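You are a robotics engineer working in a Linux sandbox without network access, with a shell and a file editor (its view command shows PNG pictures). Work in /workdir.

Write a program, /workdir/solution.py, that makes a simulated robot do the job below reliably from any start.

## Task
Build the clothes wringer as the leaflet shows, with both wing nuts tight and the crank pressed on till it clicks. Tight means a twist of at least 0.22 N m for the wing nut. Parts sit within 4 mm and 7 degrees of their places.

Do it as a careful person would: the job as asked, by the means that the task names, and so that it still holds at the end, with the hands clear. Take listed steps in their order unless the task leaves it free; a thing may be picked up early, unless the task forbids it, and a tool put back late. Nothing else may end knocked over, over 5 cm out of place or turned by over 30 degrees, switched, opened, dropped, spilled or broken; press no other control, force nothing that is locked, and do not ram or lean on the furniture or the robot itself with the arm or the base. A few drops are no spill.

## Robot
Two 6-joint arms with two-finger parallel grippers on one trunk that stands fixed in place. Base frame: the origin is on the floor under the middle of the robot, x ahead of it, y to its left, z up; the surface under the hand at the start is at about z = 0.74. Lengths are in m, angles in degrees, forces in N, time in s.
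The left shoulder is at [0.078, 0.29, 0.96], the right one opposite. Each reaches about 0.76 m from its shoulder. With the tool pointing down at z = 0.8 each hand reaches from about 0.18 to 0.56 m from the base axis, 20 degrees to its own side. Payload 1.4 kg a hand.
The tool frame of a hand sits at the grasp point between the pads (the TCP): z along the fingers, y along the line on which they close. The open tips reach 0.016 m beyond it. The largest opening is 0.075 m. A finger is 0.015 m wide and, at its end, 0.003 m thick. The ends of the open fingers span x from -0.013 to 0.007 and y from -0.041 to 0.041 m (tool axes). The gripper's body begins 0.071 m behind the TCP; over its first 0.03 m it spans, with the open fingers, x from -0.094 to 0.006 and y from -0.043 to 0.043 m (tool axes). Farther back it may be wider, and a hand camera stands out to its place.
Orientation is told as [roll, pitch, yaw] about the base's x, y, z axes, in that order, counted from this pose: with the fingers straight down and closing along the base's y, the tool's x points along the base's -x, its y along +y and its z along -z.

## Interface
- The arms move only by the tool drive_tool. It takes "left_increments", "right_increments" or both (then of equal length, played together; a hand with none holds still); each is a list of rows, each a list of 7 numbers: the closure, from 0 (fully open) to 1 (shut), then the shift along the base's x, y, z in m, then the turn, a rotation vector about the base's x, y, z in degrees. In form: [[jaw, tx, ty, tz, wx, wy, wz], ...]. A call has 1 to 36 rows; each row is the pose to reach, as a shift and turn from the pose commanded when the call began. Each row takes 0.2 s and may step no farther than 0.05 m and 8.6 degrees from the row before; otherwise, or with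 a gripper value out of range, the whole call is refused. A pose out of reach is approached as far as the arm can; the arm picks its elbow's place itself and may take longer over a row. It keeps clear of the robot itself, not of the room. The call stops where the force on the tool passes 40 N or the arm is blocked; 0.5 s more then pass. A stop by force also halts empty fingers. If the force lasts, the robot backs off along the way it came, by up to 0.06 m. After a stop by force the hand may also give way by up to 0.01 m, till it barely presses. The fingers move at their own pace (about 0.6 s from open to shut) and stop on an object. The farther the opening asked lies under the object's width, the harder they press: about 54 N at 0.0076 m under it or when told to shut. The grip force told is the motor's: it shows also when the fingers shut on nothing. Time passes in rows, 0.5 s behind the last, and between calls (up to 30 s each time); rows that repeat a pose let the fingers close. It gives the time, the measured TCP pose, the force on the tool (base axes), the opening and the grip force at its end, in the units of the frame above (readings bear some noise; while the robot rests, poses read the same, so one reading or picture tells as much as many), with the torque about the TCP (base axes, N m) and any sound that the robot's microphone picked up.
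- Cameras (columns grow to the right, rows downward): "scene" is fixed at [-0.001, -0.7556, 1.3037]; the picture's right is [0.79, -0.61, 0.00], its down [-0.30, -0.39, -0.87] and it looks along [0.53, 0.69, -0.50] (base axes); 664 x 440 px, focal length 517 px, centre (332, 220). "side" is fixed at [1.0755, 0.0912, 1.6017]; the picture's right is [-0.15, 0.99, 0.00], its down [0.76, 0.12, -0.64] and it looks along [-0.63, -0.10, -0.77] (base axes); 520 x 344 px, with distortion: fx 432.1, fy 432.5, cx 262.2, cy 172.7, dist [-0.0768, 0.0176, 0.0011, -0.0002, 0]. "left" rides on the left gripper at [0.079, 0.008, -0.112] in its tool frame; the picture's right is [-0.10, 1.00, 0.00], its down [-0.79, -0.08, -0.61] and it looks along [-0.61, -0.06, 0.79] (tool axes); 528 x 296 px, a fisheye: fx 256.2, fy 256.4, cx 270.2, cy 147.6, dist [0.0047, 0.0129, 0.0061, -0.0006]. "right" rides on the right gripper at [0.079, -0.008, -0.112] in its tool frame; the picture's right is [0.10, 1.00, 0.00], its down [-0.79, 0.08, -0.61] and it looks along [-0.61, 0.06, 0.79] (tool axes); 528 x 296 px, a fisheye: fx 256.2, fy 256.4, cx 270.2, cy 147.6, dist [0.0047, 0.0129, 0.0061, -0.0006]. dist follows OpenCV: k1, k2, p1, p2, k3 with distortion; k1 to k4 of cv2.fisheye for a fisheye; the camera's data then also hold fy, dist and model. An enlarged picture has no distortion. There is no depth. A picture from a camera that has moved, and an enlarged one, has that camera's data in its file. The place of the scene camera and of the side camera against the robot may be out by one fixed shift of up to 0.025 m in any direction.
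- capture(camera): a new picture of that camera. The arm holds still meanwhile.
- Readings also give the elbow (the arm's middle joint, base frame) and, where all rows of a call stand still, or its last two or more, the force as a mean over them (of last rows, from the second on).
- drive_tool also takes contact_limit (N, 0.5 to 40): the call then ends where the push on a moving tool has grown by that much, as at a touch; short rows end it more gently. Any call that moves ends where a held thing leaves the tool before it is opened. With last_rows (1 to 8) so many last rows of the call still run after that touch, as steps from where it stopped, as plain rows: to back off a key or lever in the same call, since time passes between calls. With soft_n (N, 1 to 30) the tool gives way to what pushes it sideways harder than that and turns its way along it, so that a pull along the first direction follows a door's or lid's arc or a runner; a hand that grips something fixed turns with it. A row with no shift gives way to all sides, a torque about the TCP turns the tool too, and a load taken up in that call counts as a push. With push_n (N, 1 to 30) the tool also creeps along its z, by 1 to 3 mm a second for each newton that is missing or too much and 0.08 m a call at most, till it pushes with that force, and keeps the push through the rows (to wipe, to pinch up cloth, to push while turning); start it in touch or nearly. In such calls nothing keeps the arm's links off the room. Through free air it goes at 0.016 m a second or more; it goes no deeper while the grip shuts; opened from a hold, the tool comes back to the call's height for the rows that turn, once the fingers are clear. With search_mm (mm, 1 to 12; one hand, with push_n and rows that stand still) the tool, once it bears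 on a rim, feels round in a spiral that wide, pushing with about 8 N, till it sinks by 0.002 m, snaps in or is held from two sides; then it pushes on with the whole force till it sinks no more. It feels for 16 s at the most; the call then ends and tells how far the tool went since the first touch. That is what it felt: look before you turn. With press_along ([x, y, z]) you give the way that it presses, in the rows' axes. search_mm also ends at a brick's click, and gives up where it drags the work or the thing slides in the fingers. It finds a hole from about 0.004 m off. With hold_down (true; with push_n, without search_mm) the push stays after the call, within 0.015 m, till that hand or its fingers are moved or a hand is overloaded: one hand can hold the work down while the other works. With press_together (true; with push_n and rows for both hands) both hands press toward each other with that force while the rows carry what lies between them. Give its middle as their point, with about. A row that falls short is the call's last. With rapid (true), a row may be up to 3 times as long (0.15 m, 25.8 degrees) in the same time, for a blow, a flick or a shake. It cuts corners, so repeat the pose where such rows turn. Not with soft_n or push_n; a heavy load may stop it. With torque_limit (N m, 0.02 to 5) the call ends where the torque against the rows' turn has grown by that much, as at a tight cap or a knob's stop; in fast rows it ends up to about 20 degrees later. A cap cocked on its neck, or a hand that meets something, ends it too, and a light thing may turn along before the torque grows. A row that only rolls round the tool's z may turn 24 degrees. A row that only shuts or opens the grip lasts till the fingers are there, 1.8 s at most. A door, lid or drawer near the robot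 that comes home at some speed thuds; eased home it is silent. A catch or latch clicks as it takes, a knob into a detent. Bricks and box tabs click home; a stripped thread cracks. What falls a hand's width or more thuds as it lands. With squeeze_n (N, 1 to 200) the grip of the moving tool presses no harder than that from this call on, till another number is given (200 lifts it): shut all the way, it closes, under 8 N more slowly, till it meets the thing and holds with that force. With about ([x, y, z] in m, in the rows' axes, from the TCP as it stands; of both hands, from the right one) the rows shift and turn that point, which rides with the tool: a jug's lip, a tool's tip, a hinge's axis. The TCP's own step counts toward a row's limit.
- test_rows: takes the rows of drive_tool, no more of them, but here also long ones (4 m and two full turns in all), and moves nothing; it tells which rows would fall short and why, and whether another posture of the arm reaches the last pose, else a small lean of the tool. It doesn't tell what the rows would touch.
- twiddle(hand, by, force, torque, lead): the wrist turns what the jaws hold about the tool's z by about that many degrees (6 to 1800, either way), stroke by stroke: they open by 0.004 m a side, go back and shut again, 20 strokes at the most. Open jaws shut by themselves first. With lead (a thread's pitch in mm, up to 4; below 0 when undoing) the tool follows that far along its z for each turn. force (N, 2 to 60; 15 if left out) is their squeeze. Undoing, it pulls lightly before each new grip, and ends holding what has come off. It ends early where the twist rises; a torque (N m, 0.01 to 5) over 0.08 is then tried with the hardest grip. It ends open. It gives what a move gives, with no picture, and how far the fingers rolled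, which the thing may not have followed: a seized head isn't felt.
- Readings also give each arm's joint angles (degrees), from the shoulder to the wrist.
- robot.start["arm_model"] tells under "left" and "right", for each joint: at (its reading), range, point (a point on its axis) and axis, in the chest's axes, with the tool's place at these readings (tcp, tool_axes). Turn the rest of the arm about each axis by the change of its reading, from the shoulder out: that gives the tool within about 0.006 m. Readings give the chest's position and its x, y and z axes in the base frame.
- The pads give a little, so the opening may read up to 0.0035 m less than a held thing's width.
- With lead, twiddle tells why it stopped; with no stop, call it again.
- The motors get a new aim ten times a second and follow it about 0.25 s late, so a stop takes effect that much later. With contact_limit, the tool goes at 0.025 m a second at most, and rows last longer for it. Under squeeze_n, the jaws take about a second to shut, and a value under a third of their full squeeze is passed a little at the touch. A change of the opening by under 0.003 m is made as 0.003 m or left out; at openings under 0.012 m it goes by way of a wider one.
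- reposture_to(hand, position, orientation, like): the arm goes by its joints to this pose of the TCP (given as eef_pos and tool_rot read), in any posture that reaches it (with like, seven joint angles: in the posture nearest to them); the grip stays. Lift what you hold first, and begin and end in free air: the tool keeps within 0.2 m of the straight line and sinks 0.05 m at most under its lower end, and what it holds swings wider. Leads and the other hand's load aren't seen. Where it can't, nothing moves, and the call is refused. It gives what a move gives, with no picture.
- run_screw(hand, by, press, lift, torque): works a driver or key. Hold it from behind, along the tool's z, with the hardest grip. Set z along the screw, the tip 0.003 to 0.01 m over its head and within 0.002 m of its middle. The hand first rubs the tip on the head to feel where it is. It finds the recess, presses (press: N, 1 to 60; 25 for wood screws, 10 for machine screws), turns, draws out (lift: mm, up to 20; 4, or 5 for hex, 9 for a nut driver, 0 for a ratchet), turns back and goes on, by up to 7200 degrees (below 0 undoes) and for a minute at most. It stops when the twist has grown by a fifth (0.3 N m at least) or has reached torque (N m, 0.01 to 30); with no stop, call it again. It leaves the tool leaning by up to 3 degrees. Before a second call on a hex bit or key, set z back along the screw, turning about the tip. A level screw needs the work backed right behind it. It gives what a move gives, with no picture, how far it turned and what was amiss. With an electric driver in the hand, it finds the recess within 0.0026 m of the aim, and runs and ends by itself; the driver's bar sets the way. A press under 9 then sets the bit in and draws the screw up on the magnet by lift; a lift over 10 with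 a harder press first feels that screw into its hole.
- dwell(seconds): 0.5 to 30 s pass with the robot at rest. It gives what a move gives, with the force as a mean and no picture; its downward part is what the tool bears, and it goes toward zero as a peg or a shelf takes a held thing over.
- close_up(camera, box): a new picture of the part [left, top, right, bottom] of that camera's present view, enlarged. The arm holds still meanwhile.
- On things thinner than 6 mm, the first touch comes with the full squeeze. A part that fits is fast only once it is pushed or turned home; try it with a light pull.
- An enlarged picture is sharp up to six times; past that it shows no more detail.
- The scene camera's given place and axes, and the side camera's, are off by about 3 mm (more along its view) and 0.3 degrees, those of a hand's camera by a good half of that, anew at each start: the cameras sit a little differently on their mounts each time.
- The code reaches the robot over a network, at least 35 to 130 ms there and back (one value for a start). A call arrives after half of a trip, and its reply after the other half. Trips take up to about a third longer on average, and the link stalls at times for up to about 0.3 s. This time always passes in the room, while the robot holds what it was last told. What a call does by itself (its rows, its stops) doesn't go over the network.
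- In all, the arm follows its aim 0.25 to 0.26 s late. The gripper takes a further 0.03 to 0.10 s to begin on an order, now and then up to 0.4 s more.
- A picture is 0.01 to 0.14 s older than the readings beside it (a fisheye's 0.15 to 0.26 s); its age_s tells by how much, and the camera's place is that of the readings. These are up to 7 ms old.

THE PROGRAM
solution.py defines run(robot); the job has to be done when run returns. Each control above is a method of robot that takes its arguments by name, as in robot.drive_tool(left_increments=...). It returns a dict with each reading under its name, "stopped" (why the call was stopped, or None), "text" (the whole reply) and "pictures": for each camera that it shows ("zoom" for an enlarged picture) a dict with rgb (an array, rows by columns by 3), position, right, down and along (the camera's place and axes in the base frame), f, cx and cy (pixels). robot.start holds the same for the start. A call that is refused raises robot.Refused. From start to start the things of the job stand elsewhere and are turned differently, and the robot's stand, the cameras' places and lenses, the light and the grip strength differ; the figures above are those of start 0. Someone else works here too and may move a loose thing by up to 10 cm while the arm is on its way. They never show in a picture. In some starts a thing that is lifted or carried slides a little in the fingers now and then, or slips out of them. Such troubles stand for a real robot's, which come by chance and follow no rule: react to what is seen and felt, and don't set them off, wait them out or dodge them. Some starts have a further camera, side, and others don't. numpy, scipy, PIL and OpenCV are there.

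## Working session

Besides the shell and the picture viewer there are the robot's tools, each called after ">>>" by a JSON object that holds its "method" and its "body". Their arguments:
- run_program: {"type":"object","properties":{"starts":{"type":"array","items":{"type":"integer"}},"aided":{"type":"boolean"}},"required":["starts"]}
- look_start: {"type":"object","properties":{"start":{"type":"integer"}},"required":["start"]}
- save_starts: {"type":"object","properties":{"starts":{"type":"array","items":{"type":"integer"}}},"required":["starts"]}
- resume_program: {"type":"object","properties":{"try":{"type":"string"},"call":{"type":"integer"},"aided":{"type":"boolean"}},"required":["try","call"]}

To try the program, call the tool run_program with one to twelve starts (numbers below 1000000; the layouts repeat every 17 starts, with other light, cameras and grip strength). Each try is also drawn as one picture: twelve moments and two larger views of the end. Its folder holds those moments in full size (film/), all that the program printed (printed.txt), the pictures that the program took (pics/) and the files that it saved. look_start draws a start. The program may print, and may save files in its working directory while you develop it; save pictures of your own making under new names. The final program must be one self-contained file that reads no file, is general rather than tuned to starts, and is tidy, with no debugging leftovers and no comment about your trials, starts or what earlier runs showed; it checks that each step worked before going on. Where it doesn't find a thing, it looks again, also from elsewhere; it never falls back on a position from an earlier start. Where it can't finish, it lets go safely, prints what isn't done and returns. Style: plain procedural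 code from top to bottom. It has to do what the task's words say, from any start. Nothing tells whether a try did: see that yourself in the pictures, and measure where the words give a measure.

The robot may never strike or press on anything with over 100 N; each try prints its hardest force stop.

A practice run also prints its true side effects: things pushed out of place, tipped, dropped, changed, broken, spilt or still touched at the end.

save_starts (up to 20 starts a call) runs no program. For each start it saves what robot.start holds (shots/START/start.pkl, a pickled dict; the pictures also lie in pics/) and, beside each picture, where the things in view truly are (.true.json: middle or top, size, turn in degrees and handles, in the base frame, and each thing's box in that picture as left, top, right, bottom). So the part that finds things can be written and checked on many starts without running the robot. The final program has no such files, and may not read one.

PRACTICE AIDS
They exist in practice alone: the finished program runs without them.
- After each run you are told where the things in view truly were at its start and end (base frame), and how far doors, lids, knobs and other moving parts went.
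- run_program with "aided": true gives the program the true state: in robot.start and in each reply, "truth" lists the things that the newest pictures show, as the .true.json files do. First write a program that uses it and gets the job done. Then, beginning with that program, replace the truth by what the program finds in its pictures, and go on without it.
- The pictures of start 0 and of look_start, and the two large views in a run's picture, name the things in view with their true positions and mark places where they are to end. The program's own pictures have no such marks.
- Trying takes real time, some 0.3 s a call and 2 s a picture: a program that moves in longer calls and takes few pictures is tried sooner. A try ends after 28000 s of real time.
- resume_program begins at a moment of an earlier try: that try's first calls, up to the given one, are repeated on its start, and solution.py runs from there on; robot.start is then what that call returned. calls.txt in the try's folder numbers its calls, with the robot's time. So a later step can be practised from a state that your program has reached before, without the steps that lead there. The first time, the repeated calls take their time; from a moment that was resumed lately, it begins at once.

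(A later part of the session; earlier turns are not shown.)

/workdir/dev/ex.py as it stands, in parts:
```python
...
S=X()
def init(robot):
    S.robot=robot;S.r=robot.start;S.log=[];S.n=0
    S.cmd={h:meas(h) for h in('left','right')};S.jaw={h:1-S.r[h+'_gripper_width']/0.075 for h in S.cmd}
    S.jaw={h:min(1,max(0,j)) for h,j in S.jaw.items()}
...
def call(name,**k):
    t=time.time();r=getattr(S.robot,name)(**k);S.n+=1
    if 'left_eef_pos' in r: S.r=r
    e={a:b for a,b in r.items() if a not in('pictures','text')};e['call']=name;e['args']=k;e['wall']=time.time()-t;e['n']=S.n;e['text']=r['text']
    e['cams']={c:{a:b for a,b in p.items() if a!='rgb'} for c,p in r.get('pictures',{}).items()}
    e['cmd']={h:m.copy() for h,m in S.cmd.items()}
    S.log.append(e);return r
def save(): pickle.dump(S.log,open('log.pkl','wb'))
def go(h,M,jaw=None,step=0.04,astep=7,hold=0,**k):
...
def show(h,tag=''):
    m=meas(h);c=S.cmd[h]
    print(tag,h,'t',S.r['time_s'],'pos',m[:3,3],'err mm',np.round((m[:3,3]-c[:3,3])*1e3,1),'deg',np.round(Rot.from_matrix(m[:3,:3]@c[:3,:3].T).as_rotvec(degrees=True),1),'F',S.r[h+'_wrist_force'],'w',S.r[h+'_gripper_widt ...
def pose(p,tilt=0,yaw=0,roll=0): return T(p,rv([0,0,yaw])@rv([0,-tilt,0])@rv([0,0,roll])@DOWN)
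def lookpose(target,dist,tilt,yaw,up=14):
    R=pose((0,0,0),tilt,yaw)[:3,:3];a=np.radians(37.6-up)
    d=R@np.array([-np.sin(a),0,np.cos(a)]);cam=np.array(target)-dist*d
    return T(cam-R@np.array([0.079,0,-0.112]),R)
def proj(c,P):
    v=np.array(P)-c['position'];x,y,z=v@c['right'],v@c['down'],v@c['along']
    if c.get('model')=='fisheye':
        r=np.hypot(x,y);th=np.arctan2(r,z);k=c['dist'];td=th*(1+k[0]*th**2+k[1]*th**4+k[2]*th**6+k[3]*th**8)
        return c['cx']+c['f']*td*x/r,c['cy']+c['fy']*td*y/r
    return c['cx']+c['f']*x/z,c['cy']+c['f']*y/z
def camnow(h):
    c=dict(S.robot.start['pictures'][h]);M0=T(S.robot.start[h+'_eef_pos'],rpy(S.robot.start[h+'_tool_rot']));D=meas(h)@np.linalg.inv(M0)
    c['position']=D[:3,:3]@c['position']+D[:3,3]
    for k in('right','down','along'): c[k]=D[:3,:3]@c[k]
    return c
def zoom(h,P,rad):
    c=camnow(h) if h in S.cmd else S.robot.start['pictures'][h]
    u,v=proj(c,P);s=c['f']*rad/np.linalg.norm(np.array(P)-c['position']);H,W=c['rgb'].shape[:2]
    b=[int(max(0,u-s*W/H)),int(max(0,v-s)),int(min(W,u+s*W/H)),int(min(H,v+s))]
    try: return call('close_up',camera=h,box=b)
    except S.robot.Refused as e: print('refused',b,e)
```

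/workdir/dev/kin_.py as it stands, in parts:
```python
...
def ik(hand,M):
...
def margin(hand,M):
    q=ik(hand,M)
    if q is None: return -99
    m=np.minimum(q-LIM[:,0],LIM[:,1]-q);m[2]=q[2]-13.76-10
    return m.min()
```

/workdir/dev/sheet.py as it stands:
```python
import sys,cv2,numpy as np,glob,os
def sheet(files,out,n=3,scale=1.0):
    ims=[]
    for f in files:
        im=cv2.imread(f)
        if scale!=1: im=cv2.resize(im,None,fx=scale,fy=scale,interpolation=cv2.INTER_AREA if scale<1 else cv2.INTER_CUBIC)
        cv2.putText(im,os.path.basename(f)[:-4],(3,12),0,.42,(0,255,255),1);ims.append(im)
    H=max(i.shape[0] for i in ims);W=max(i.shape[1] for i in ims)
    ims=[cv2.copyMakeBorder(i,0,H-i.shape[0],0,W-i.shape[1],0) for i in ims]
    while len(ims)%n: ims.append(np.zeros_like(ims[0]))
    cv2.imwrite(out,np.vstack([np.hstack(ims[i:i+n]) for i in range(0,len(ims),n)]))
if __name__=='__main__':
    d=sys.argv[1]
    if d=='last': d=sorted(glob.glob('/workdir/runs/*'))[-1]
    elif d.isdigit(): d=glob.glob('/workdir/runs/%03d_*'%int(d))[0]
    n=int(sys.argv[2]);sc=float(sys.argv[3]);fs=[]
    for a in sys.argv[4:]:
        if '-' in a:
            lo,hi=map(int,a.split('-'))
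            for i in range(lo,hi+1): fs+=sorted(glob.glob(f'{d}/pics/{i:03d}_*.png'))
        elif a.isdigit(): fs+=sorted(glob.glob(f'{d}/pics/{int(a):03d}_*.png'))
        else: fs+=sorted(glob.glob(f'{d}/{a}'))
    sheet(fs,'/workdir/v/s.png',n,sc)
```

View /workdir/v/s.png

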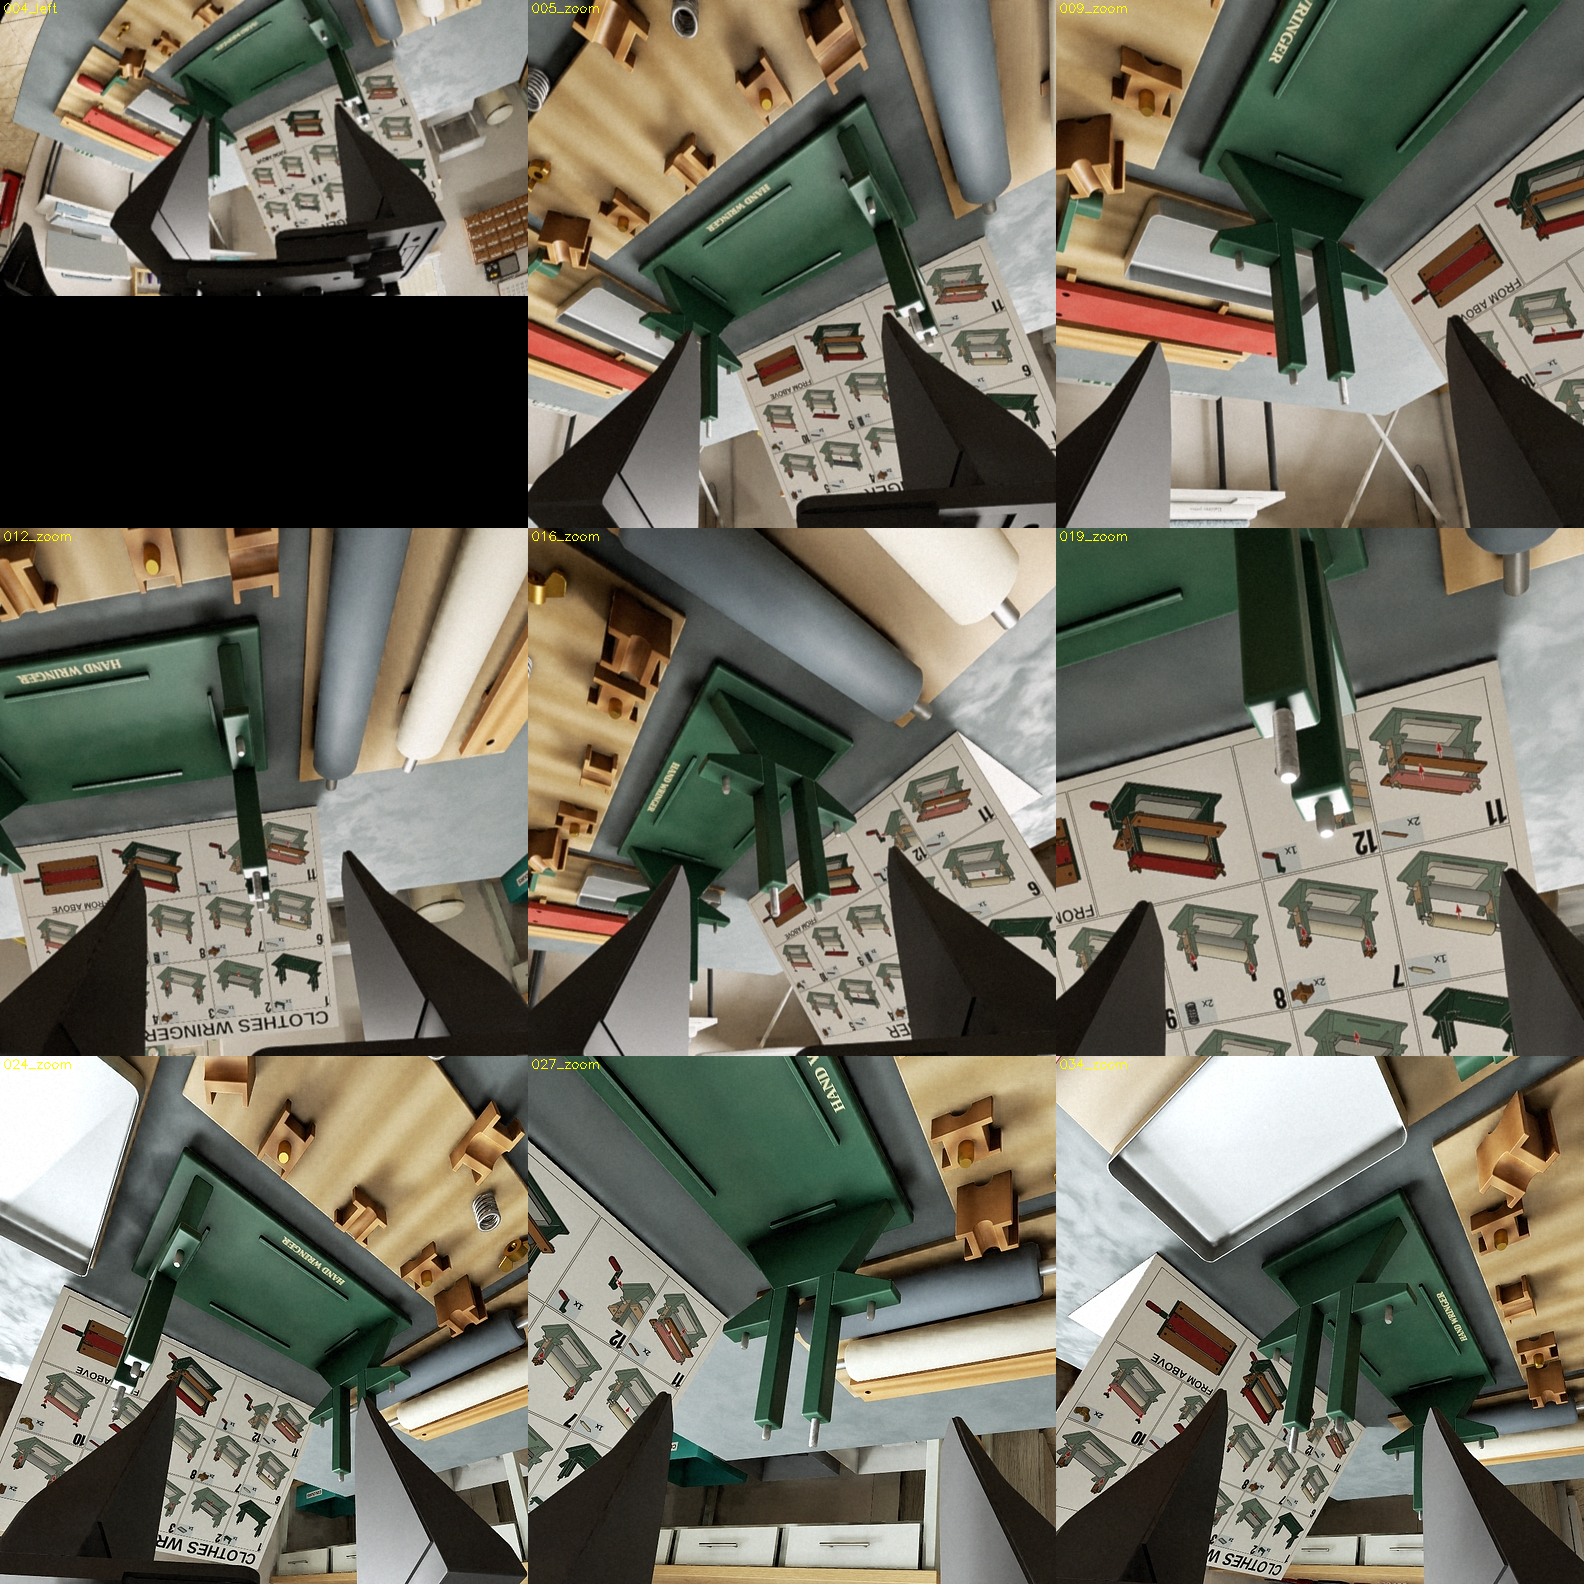

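```bash
cd /workdir; for n in 004_left 005_zoom 019_zoom; do cat runs/003_start0/pics/$n.json; echo; done; python3 - <<'EOF'
import pickle
L=pickle.load(open('/workdir/runs/003_start0/log.pkl','rb'))
for i in (3,4,18): print(L[i]['args'],L[i]['text'][:600], list(L[i].keys()))
EOF
which gcc g++ cc clang; python3 -c "import numba" ; python3 -c "import torch"; pip list 2>/dev/null | wc -l; pip list 2>/dev/null | tr -s ' ' | tr '\n' ';'; free -g
```

```text
{"position": [0.2972, 0.169, 1.0847], "right": [0.5635, 0.8249, 0.0448], "down": [0.3611, -0.2946, 0.8848], "along": [0.7431, -0.4824, -0.4639], "f": 256.2, "cx": 270.2, "cy": 147.6, "fy": 256.4, "dist": [0.0047, 0.0129, 0.0061, -0.0006], "model": "fisheye", "age_s": 0.222}
{"position": [0.2972, 0.169, 1.0847], "right": [0.5634, 0.8249, 0.0449], "down": [0.3611, -0.2946, 0.8848], "along": [0.7431, -0.4824, -0.4639], "f": 360.3, "cx": 260.8, "cy": 376.4, "age_s": 0.223}
{"position": [0.398, 0.1735, 1.0602], "right": [0.2618, 0.9641, 0.0446], "down": [0.3479, -0.1374, 0.9274], "along": [0.9002, -0.2272, -0.3714], "f": 663.9, "cx": 272.4, "cy": 458.8, "age_s": 0.223}
{'camera': 'left'} taken ['stopped', 'taken', 'call', 'args', 'wall', 'n', 'text', 'cams', 'cmd']
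{'camera': 'left', 'box': [124, 3, 419, 169]} 1.41 times; it has an f, cx and cy of its own ['stopped', '1.41 times; it has an f, cx and cy of its own', 'call', 'args', 'wall', 'n', 'text', 'cams', 'cmd']
{'right_increments': [[0.0, 0.015630331182569325, 0.033888713263866985, -0.006718976668225763, 0.2617978540869542, -0.9770428927650165, 5.996156671089998], [0.0, 0.03126066236513865, 0.06777742652773397, -0.013437953336451525, 0.5235957081739084, -1.954085785530033, 11.992313342179996], [0.0, 0.04689099354770797, 0.10166613979160095, -0.020156930004677286, 0.7853935622608625, -2.9311286782950496, 17.988470013269996], [0.0, 0.0625213247302773, 0.13555485305546794, -0.02687590667290305, 1.0471914163478169, -3.908171571060066, 23.98462668435999], [0.0, 0.07815165591284662, 0.16944356631933494, -0.03359488334112881, 1.308989270434771, -4.885214463825083, 29.98078335544999], [0.0, 0.07815165591284662, 0.16944356631933494, -0.03359488334112881, 1.308989270434771, -4.885214463825083, 29.98078335544999]]} time_s: 17.9
left_eef_pos: [0.3048, 0.3019, 1.0529]
left_tool_rot: [0.4, -20.7, 0.2]
left_wrist_force: [1.1, -0.9, 0.8]
left_torque: [0.03, -0.01, 0.04]
left_gripper_width: 0.075
left_finger_force: 0.0
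left_joint angles: [-0.2, -13.1, 0.0, 99.3, 73.0, 90.4, 0.1]
left_elbow: [0.0199, 0.2999, 1.217]
right_eef_pos: [0.3953, -0.0831, 1.0165]
right_tool_rot: [-0.2, -24.6, 29.2]
right_wrist_force: [-2.5, -2.4, -2.6]
right_torque: [-0.03, 0.02, -0.06]
right_gripper_width: 0.075
right_finger_force: 0.0
right_joint angles: [33.3, 15.4, 0.0, 79.5, 60.5, 91.8, 3.7]
right_elbow: [0.1348, -0.251, 1.215]
ri ['stopped', 'time_s', 'left_eef_pos', 'left_tool_rot', 'left_wrist_force', 'left_torque', 'left_gripper_width', 'left_finger_force', 'left_joint angles', 'left_elbow', 'right_eef_pos', 'right_tool_rot', 'right_wrist_force', 'right_torque', 'right_gripper_width', 'right_finger_force', 'right_joint angles', 'right_elbow', "right joints allow a turn about the tool's z of", 'chest position', 'chest axes', 'call', 'args', 'wall', 'n', 'text', 'cams', 'cmd']
0
               total        used        free      shared  buff/cache   available
Mem:               3           0           3           0           0           3
Swap:              0           0           0which: no gcc in (/usr/local/sbin:/usr/local/bin:/usr/sbin:/usr/bin:/sbin:/bin)
which: no g++ in (/usr/local/sbin:/usr/local/bin:/usr/sbin:/usr/bin:/sbin:/bin)
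which: no cc in (/usr/local/sbin:/usr/local/bin:/usr/sbin:/usr/bin:/sbin:/bin)
which: no clang in (/usr/local/sbin:/usr/local/bin:/usr/sbin:/usr/bin:/sbin:/bin)
Traceback (most recent call last):
  File "<string>", line 1, in <module>
    import numba
ModuleNotFoundError: No module named 'numba'
Traceback (most recent call last):
  File "<string>", line 1, in <module>
    import torch
ModuleNotFoundError: No module named 'torch'
```

```bash
cd /workdir; python3 - <<'EOF'
s=open('dev/ex.py').read()
a=s.index('def zoom(')
s=s[:a]+'''def zoom(h,P,rad):
    c=camnow(h) if h in S.cmd else S.robot.start['pictures'][h]
    v=np.array(P)-c['position'];H,W=c['rgb'].shape[:2]
    pts=np.array([proj(c,np.array(P)+rad*(a*c['right']+b*c['down'])) for a,b in((1,0),(-1,0),(0,1),(0,-1))])
    b=[int(max(0,pts[:,0].min())),int(max(0,pts[:,1].min())),int(min(W,pts[:,0].max())),int(min(H,pts[:,1].max()))]
    try: return call('close_up',camera=h,box=b)
    except S.robot.Refused as e: print('refused',b,e)
sys.stdout=open('out.txt','w',buffering=1)
'''
open('dev/ex.py','w').write(s)
EOF
cat > dev/e2.py <<'EOF'
def view(h,P,d,tilt,yaw,rad,name,up=14,minz=0.81):
    M=lookpose(P,d,tilt,yaw,up)
    while M[2,3]<minz: d+=.005;M=lookpose(P,d,tilt,yaw,up)
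    if margin(h,M)<0: print('no',name,M[:3,3],ik(h,M));return
    go(h,M,hold=1);zoom(h,P,rad);print(S.n,name,h,round(d,3),tilt,yaw,M[:3,3].round(3))
def run(robot):
    init(robot)
    go('right',pose([0.25,-0.35,1.05],0))
    go('left',pose([0.3,0.15,0.9],0))
    for name,P in [('pinned',[.423,.098,.764]),('tall',[.423,.156,.77]),('bottom',[.428,.01,.758]),('nut',[.36,.151,.756]),('spring',[.357,.084,.763]),('greyend',[.36,.226,.77])]:
        for tilt,yaw in((-20,-30),(20,-40),(20,20)):
            view('left',P,.17,tilt,yaw,.04,name)
    go('left',pose([0.3,0.35,1.0],0))
    go('right',pose([0.3,-0.2,0.9],0))
    for name,P in [('tall2',[.401,-.138,.77]),('nut2',[.352,-.088,.758]),('crank',[.40,-.225,.76]),('crank',[.40,-.225,.76]),('bridge',[.41,-.35,.768])]:
        for tilt,yaw in((-20,30),(20,40),(20,-30)):
            view('right',P,.17,tilt,yaw,.06 if name=='crank' else .04,name)
    go('right',pose([0.3,-0.2,1.0],0))
    for P,d,tilt,yaw,rad in [([.555,-.115,.93],.2,45,0,.04),([.555,-.115,.93],.2,45,50,.04),([.555,-.115,.93],.17,25,30,.04),([.555,-.115,.83],.22,45,40,.07)]:
        view('right',P,d,tilt,yaw,rad,'post',minz=.97 if P[2]>.9 else .88)
    go('right',pose([0.3,-0.15,1.05],0))
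    for yaw,tilt in ((0,0),(90,0),(-70,0),(0,60)):
        go('right',pose([0.36,-0.15,1.0],tilt,yaw),hold=1)
        view('left',[.36-.05*(tilt>0),-.15,1.08-.04*(tilt>0)],.42,60,-80,.15,'gripper')
    go('left',pose([0.3,0.35,1.0],0))
    go('right',pose([0.45,-0.115,.95],50))
    go('right',pose([0.53,-0.115,.90],50),hold=2);call('capture',camera='right')
    go('right',S.cmd['right'],jaw=1,hold=3,squeeze_n=30);show('right','grip')
    for i in range(4):
        M=S.cmd['right'].copy();M[0,3]-=0.006;go('right',M,hold=3);show('right','pull')
    go('right',S.cmd['right'],jaw=0,hold=3)
    go('right',pose([0.42,-0.115,.98],50))
    save()
EOF
cat dev/kin_.py dev/ex.py dev/e2.py > solution.py
```

```text
(no output)
```

>>> {"method": "run_program", "body": {"starts": [0]}}

```text
start 0: the program ran to its end; ended at 126 s after 95 calls; force stops 0; side effects: none; picture: runs/004_start0/film.png
truly, at the start (base frame, m): wringer frame middle [0.555, 0.01, 0.843], turned -90.0 degrees; drip pan middle [0.555, -0.227, 0.759], turned 0.0 degrees; bottom bearing middle [0.428, 0.01, 0.758], turned 2.0 degrees; tall bearing middle [0.423, 0.156, 0.77], turned -90.0 degrees; pinned bearing middle [0.423, 0.098, 0.764], turned -90.0 degrees; coil spring middle [0.357, 0.084, 0.763], turned -55.0 degrees; feed board middle [0.495, 0.385, 0.761], turned 0.0 degrees; bottom bearing middle [0.334, 0.04, 0.758], turned -77.0 degrees; tall bearing middle [0.401, -0.138, 0.77], turned -56.0 degrees; pinned bearing middle [0.423, -0.078, 0.764], turned -90.0 degrees; coil spring middle [0.321, -0.039, 0.755], turned 87.0 degrees; feed board middle [0.495, -0.418, 0.761], turned 0.0 degrees; grey roller middle [0.493, 0.226, 0.77], turned -90.0 degrees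; cream roller middle [0.495, 0.306, 0.77], turned -90.0 degrees; red bridge middle [0.537, -0.35, 0.762], turned -1.0 degrees; wing nut middle [0.36, 0.151, 0.756], turned -177.0 degrees
truly, at the end (base frame, m): wringer frame middle [0.557, 0.008, 0.843], turned -90.0 degrees; drip pan middle [0.555, -0.227, 0.759], turned 0.0 degrees; bottom bearing middle [0.428, 0.01, 0.758], turned 3.0 degrees; tall bearing middle [0.423, 0.156, 0.77], turned -90.0 degrees; pinned bearing middle [0.423, 0.098, 0.764], turned -90.0 degrees; coil spring middle [0.357, 0.084, 0.763], turned -55.0 degrees; feed board middle [0.495, 0.385, 0.761], turned 0.0 degrees; bottom bearing middle [0.334, 0.04, 0.758], turned -77.0 degrees; tall bearing middle [0.398, -0.145, 0.77], turned -13.0 degrees; pinned bearing middle [0.423, -0.078, 0.764], turned -90.0 degrees; coil spring middle [0.321, -0.039, 0.755], turned 87.0 degrees; feed board middle [0.495, -0.418, 0.761], turned 0.0 degrees; grey roller middle [0.493, 0.226, 0.77], turned -90.0 degrees; cream roller middle [0.495, 0.306, 0.77], turned -90.0 degrees; red bridge middle [0.537, -0.35, 0.762], turned -1.0 degrees; wing nut middle [0.358, 0.151, 0.755], turned -177.0 degrees
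```

```bash
cd /workdir; d=$(ls -d runs/* | tail -1); cat $d/out.txt
```

```text
no pinned [0.44432775 0.08568642 0.81137965] None
4 pinned left 0.175 20 -40 [0.417 0.103 0.813]
6 pinned left 0.175 20 20 [0.415 0.095 0.813]
no tall [0.44459964 0.14352944 0.81238951] None
8 tall left 0.17 20 -40 [0.419 0.159 0.815]
10 tall left 0.17 20 20 [0.419 0.154 0.815]
no bottom [ 0.44905586 -0.00215661  0.81036978] None
12 bottom left 0.18 20 -40 [0.419 0.017 0.81 ]
14 bottom left 0.18 20 20 [0.417 0.006 0.81 ]
16 nut left 0.19 -20 -30 [0.381 0.139 0.813]
18 nut left 0.185 20 -40 [0.348 0.161 0.812]
20 nut left 0.185 20 20 [0.346 0.146 0.812]
22 spring left 0.18 -20 -30 [0.378 0.072 0.81 ]
24 spring left 0.175 20 -40 [0.351 0.089 0.812]
26 spring left 0.175 20 20 [0.349 0.081 0.812]
28 greyend left 0.175 -20 -30 [0.382 0.214 0.812]
30 greyend left 0.17 20 -40 [0.356 0.229 0.815]
32 greyend left 0.17 20 20 [0.356 0.224 0.815]
no tall2 [ 0.42259964 -0.12552944  0.81238951] [26.53997451 73.77409283 32.39393187 93.79840122 91.18276327 -3.25182254]
36 tall2 right 0.17 20 40 [ 0.397 -0.141  0.815]
38 tall2 right 0.17 20 -30 [ 0.397 -0.136  0.815]
40 nut2 right 0.185 -20 30 [ 0.373 -0.076  0.81 ]
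42 nut2 right 0.18 20 40 [ 0.343 -0.095  0.81 ]
44 nut2 right 0.18 20 -30 [ 0.342 -0.082  0.81 ]
46 crank right 0.185 -20 30 [ 0.421 -0.213  0.812]
STOP stopped in row 2 (right hand): the arm was blocked (hand on something outside); the commanded pose is now the measured one
48 crank right 0.18 20 40 [ 0.391 -0.232  0.812]
STOP stopped in row 8 (right hand): the arm was blocked (forearm on something outside); the commanded pose is now the measured one
50 crank right 0.18 20 -30 [ 0.39  -0.219  0.812]
52 crank right 0.185 -20 30 [ 0.421 -0.213  0.812]
STOP stopped in row 3 (right hand): the arm was blocked (forearm on something outside); the commanded pose is now the measured one
54 crank right 0.18 20 40 [ 0.391 -0.232  0.812]
56 crank right 0.18 20 -30 [ 0.39  -0.219  0.812]
58 bridge right 0.175 -20 30 [ 0.432 -0.338  0.81 ]
60 bridge right 0.17 20 40 [ 0.406 -0.353  0.813]
62 bridge right 0.17 20 -30 [ 0.406 -0.348  0.813]
65 post right 0.2 45 0 [ 0.504 -0.115  0.98 ]
67 post right 0.2 45 50 [ 0.522 -0.154  0.98 ]
69 post right 0.17 25 30 [ 0.548 -0.119  0.974]
71 post right 0.22 45 40 [ 0.502 -0.16   0.887]
75 gripper left 0.42 60 -80 [0.311 0.127 1.139]
78 gripper left 0.42 60 -80 [0.311 0.127 1.139]
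81 gripper left 0.42 60 -80 [0.311 0.127 1.139]
84 gripper left 0.42 60 -80 [0.261 0.127 1.099]
grip right t 117.5 pos [0.5061 0.0516 0.9141] err mm [-23.9 166.6  14.1] deg [17.9 24.1 10.8] F [-1.4, -0.6, -0.4] w 0.0
pull right t 118.9 pos [0.4989 0.0481 0.8997] err mm [-25.1 163.1  -0.3] deg [16.9 25.7 10.4] F [2.6, 2.2, 0.7] w 0.0
pull right t 120.3 pos [0.4939 0.0467 0.9012] err mm [-24.1 161.7   1.2] deg [17.  25.5 10.6] F [3.7, 2.0, -0.3] w 0.0
pull right t 121.8 pos [0.4871 0.0469 0.9014] err mm [-24.9 161.9   1.4] deg [16.9 25.7 10.8] F [3.3, 2.5, 0.7] w 0.0
pull right t 123.2 pos [0.4815 0.0471 0.9028] err mm [-24.5 162.1   2.8] deg [16.9 25.5 10.7] F [2.4, 1.6, 0.0] w 0.0
```

```bash
cd /workdir; python3 dev/sheet.py last 4 0.8 4-32
```

```text
(no output)
```

View /workdir/v/s.png

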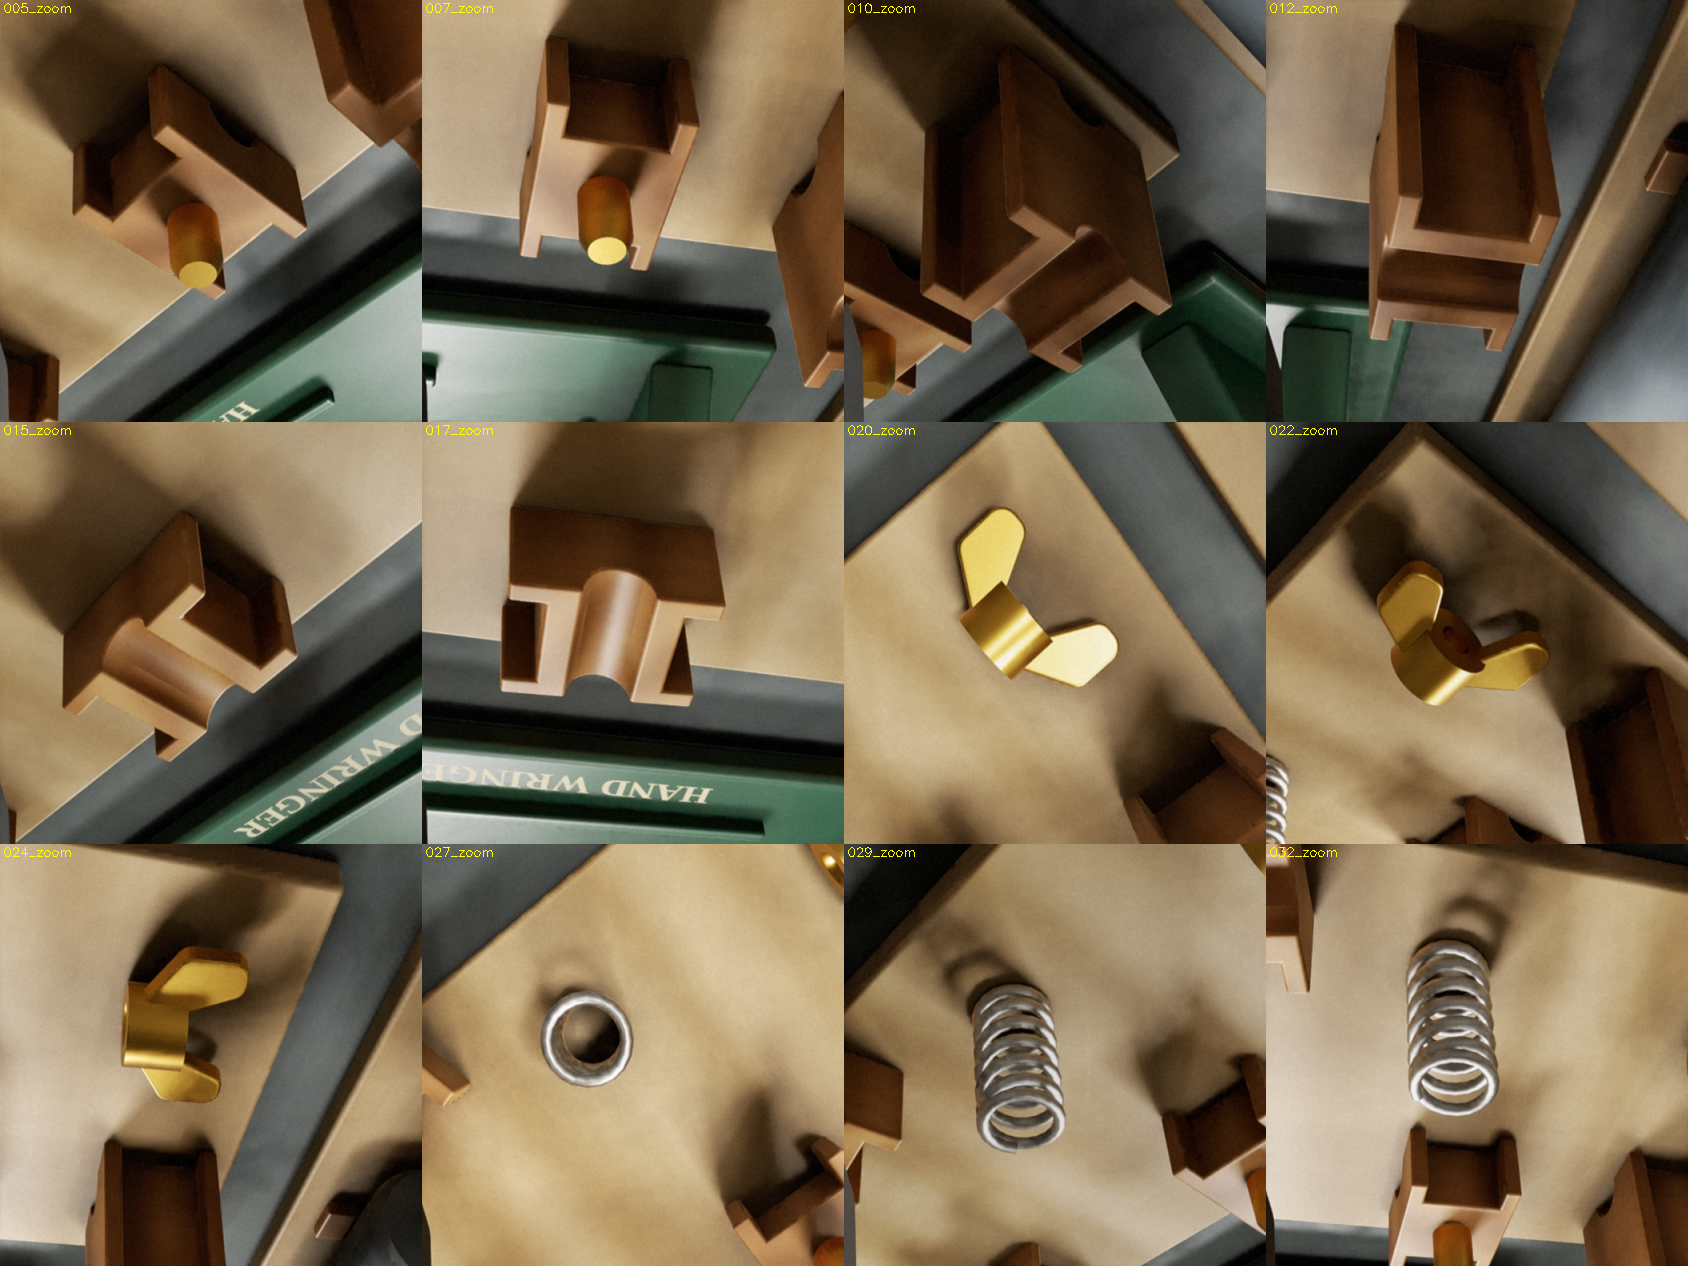

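```bash
cd /workdir; ls runs/004_start0/pics/*.png | sed 's/.*\///' | tr '\n' ' '; python3 dev/sheet.py last 4 0.8 35 37 46 48 50 55 59 61 65 67 69 71 75 78 81 84
```

```text
000_left.png 000_right.png 000_scene.png 000_side.png 005_zoom.png 007_zoom.png 010_zoom.png 012_zoom.png 015_zoom.png 017_zoom.png 020_zoom.png 022_zoom.png 024_zoom.png 027_zoom.png 029_zoom.png 032_zoom.png 034_zoom.png 037_zoom.png 039_zoom.png 044_zoom.png 047_zoom.png 049_zoom.png 051_zoom.png 054_zoom.png 056_zoom.png 058_zoom.png 061_zoom.png 063_zoom.png 065_zoom.png 068_zoom.png 070_zoom.png 072_zoom.png 075_zoom.png 078_zoom.png 081_zoom.png 083_zoom.png 085_zoom.png 090_zoom.png 094_zoom.png 097_zoom.png 101_zoom.png 106_right.png 
```

```bash
cd /workdir; python3 dev/sheet.py last 4 0.8 34 39 56 58 70 75 78 81 90 94 97 101
```

```text
(no output)
```

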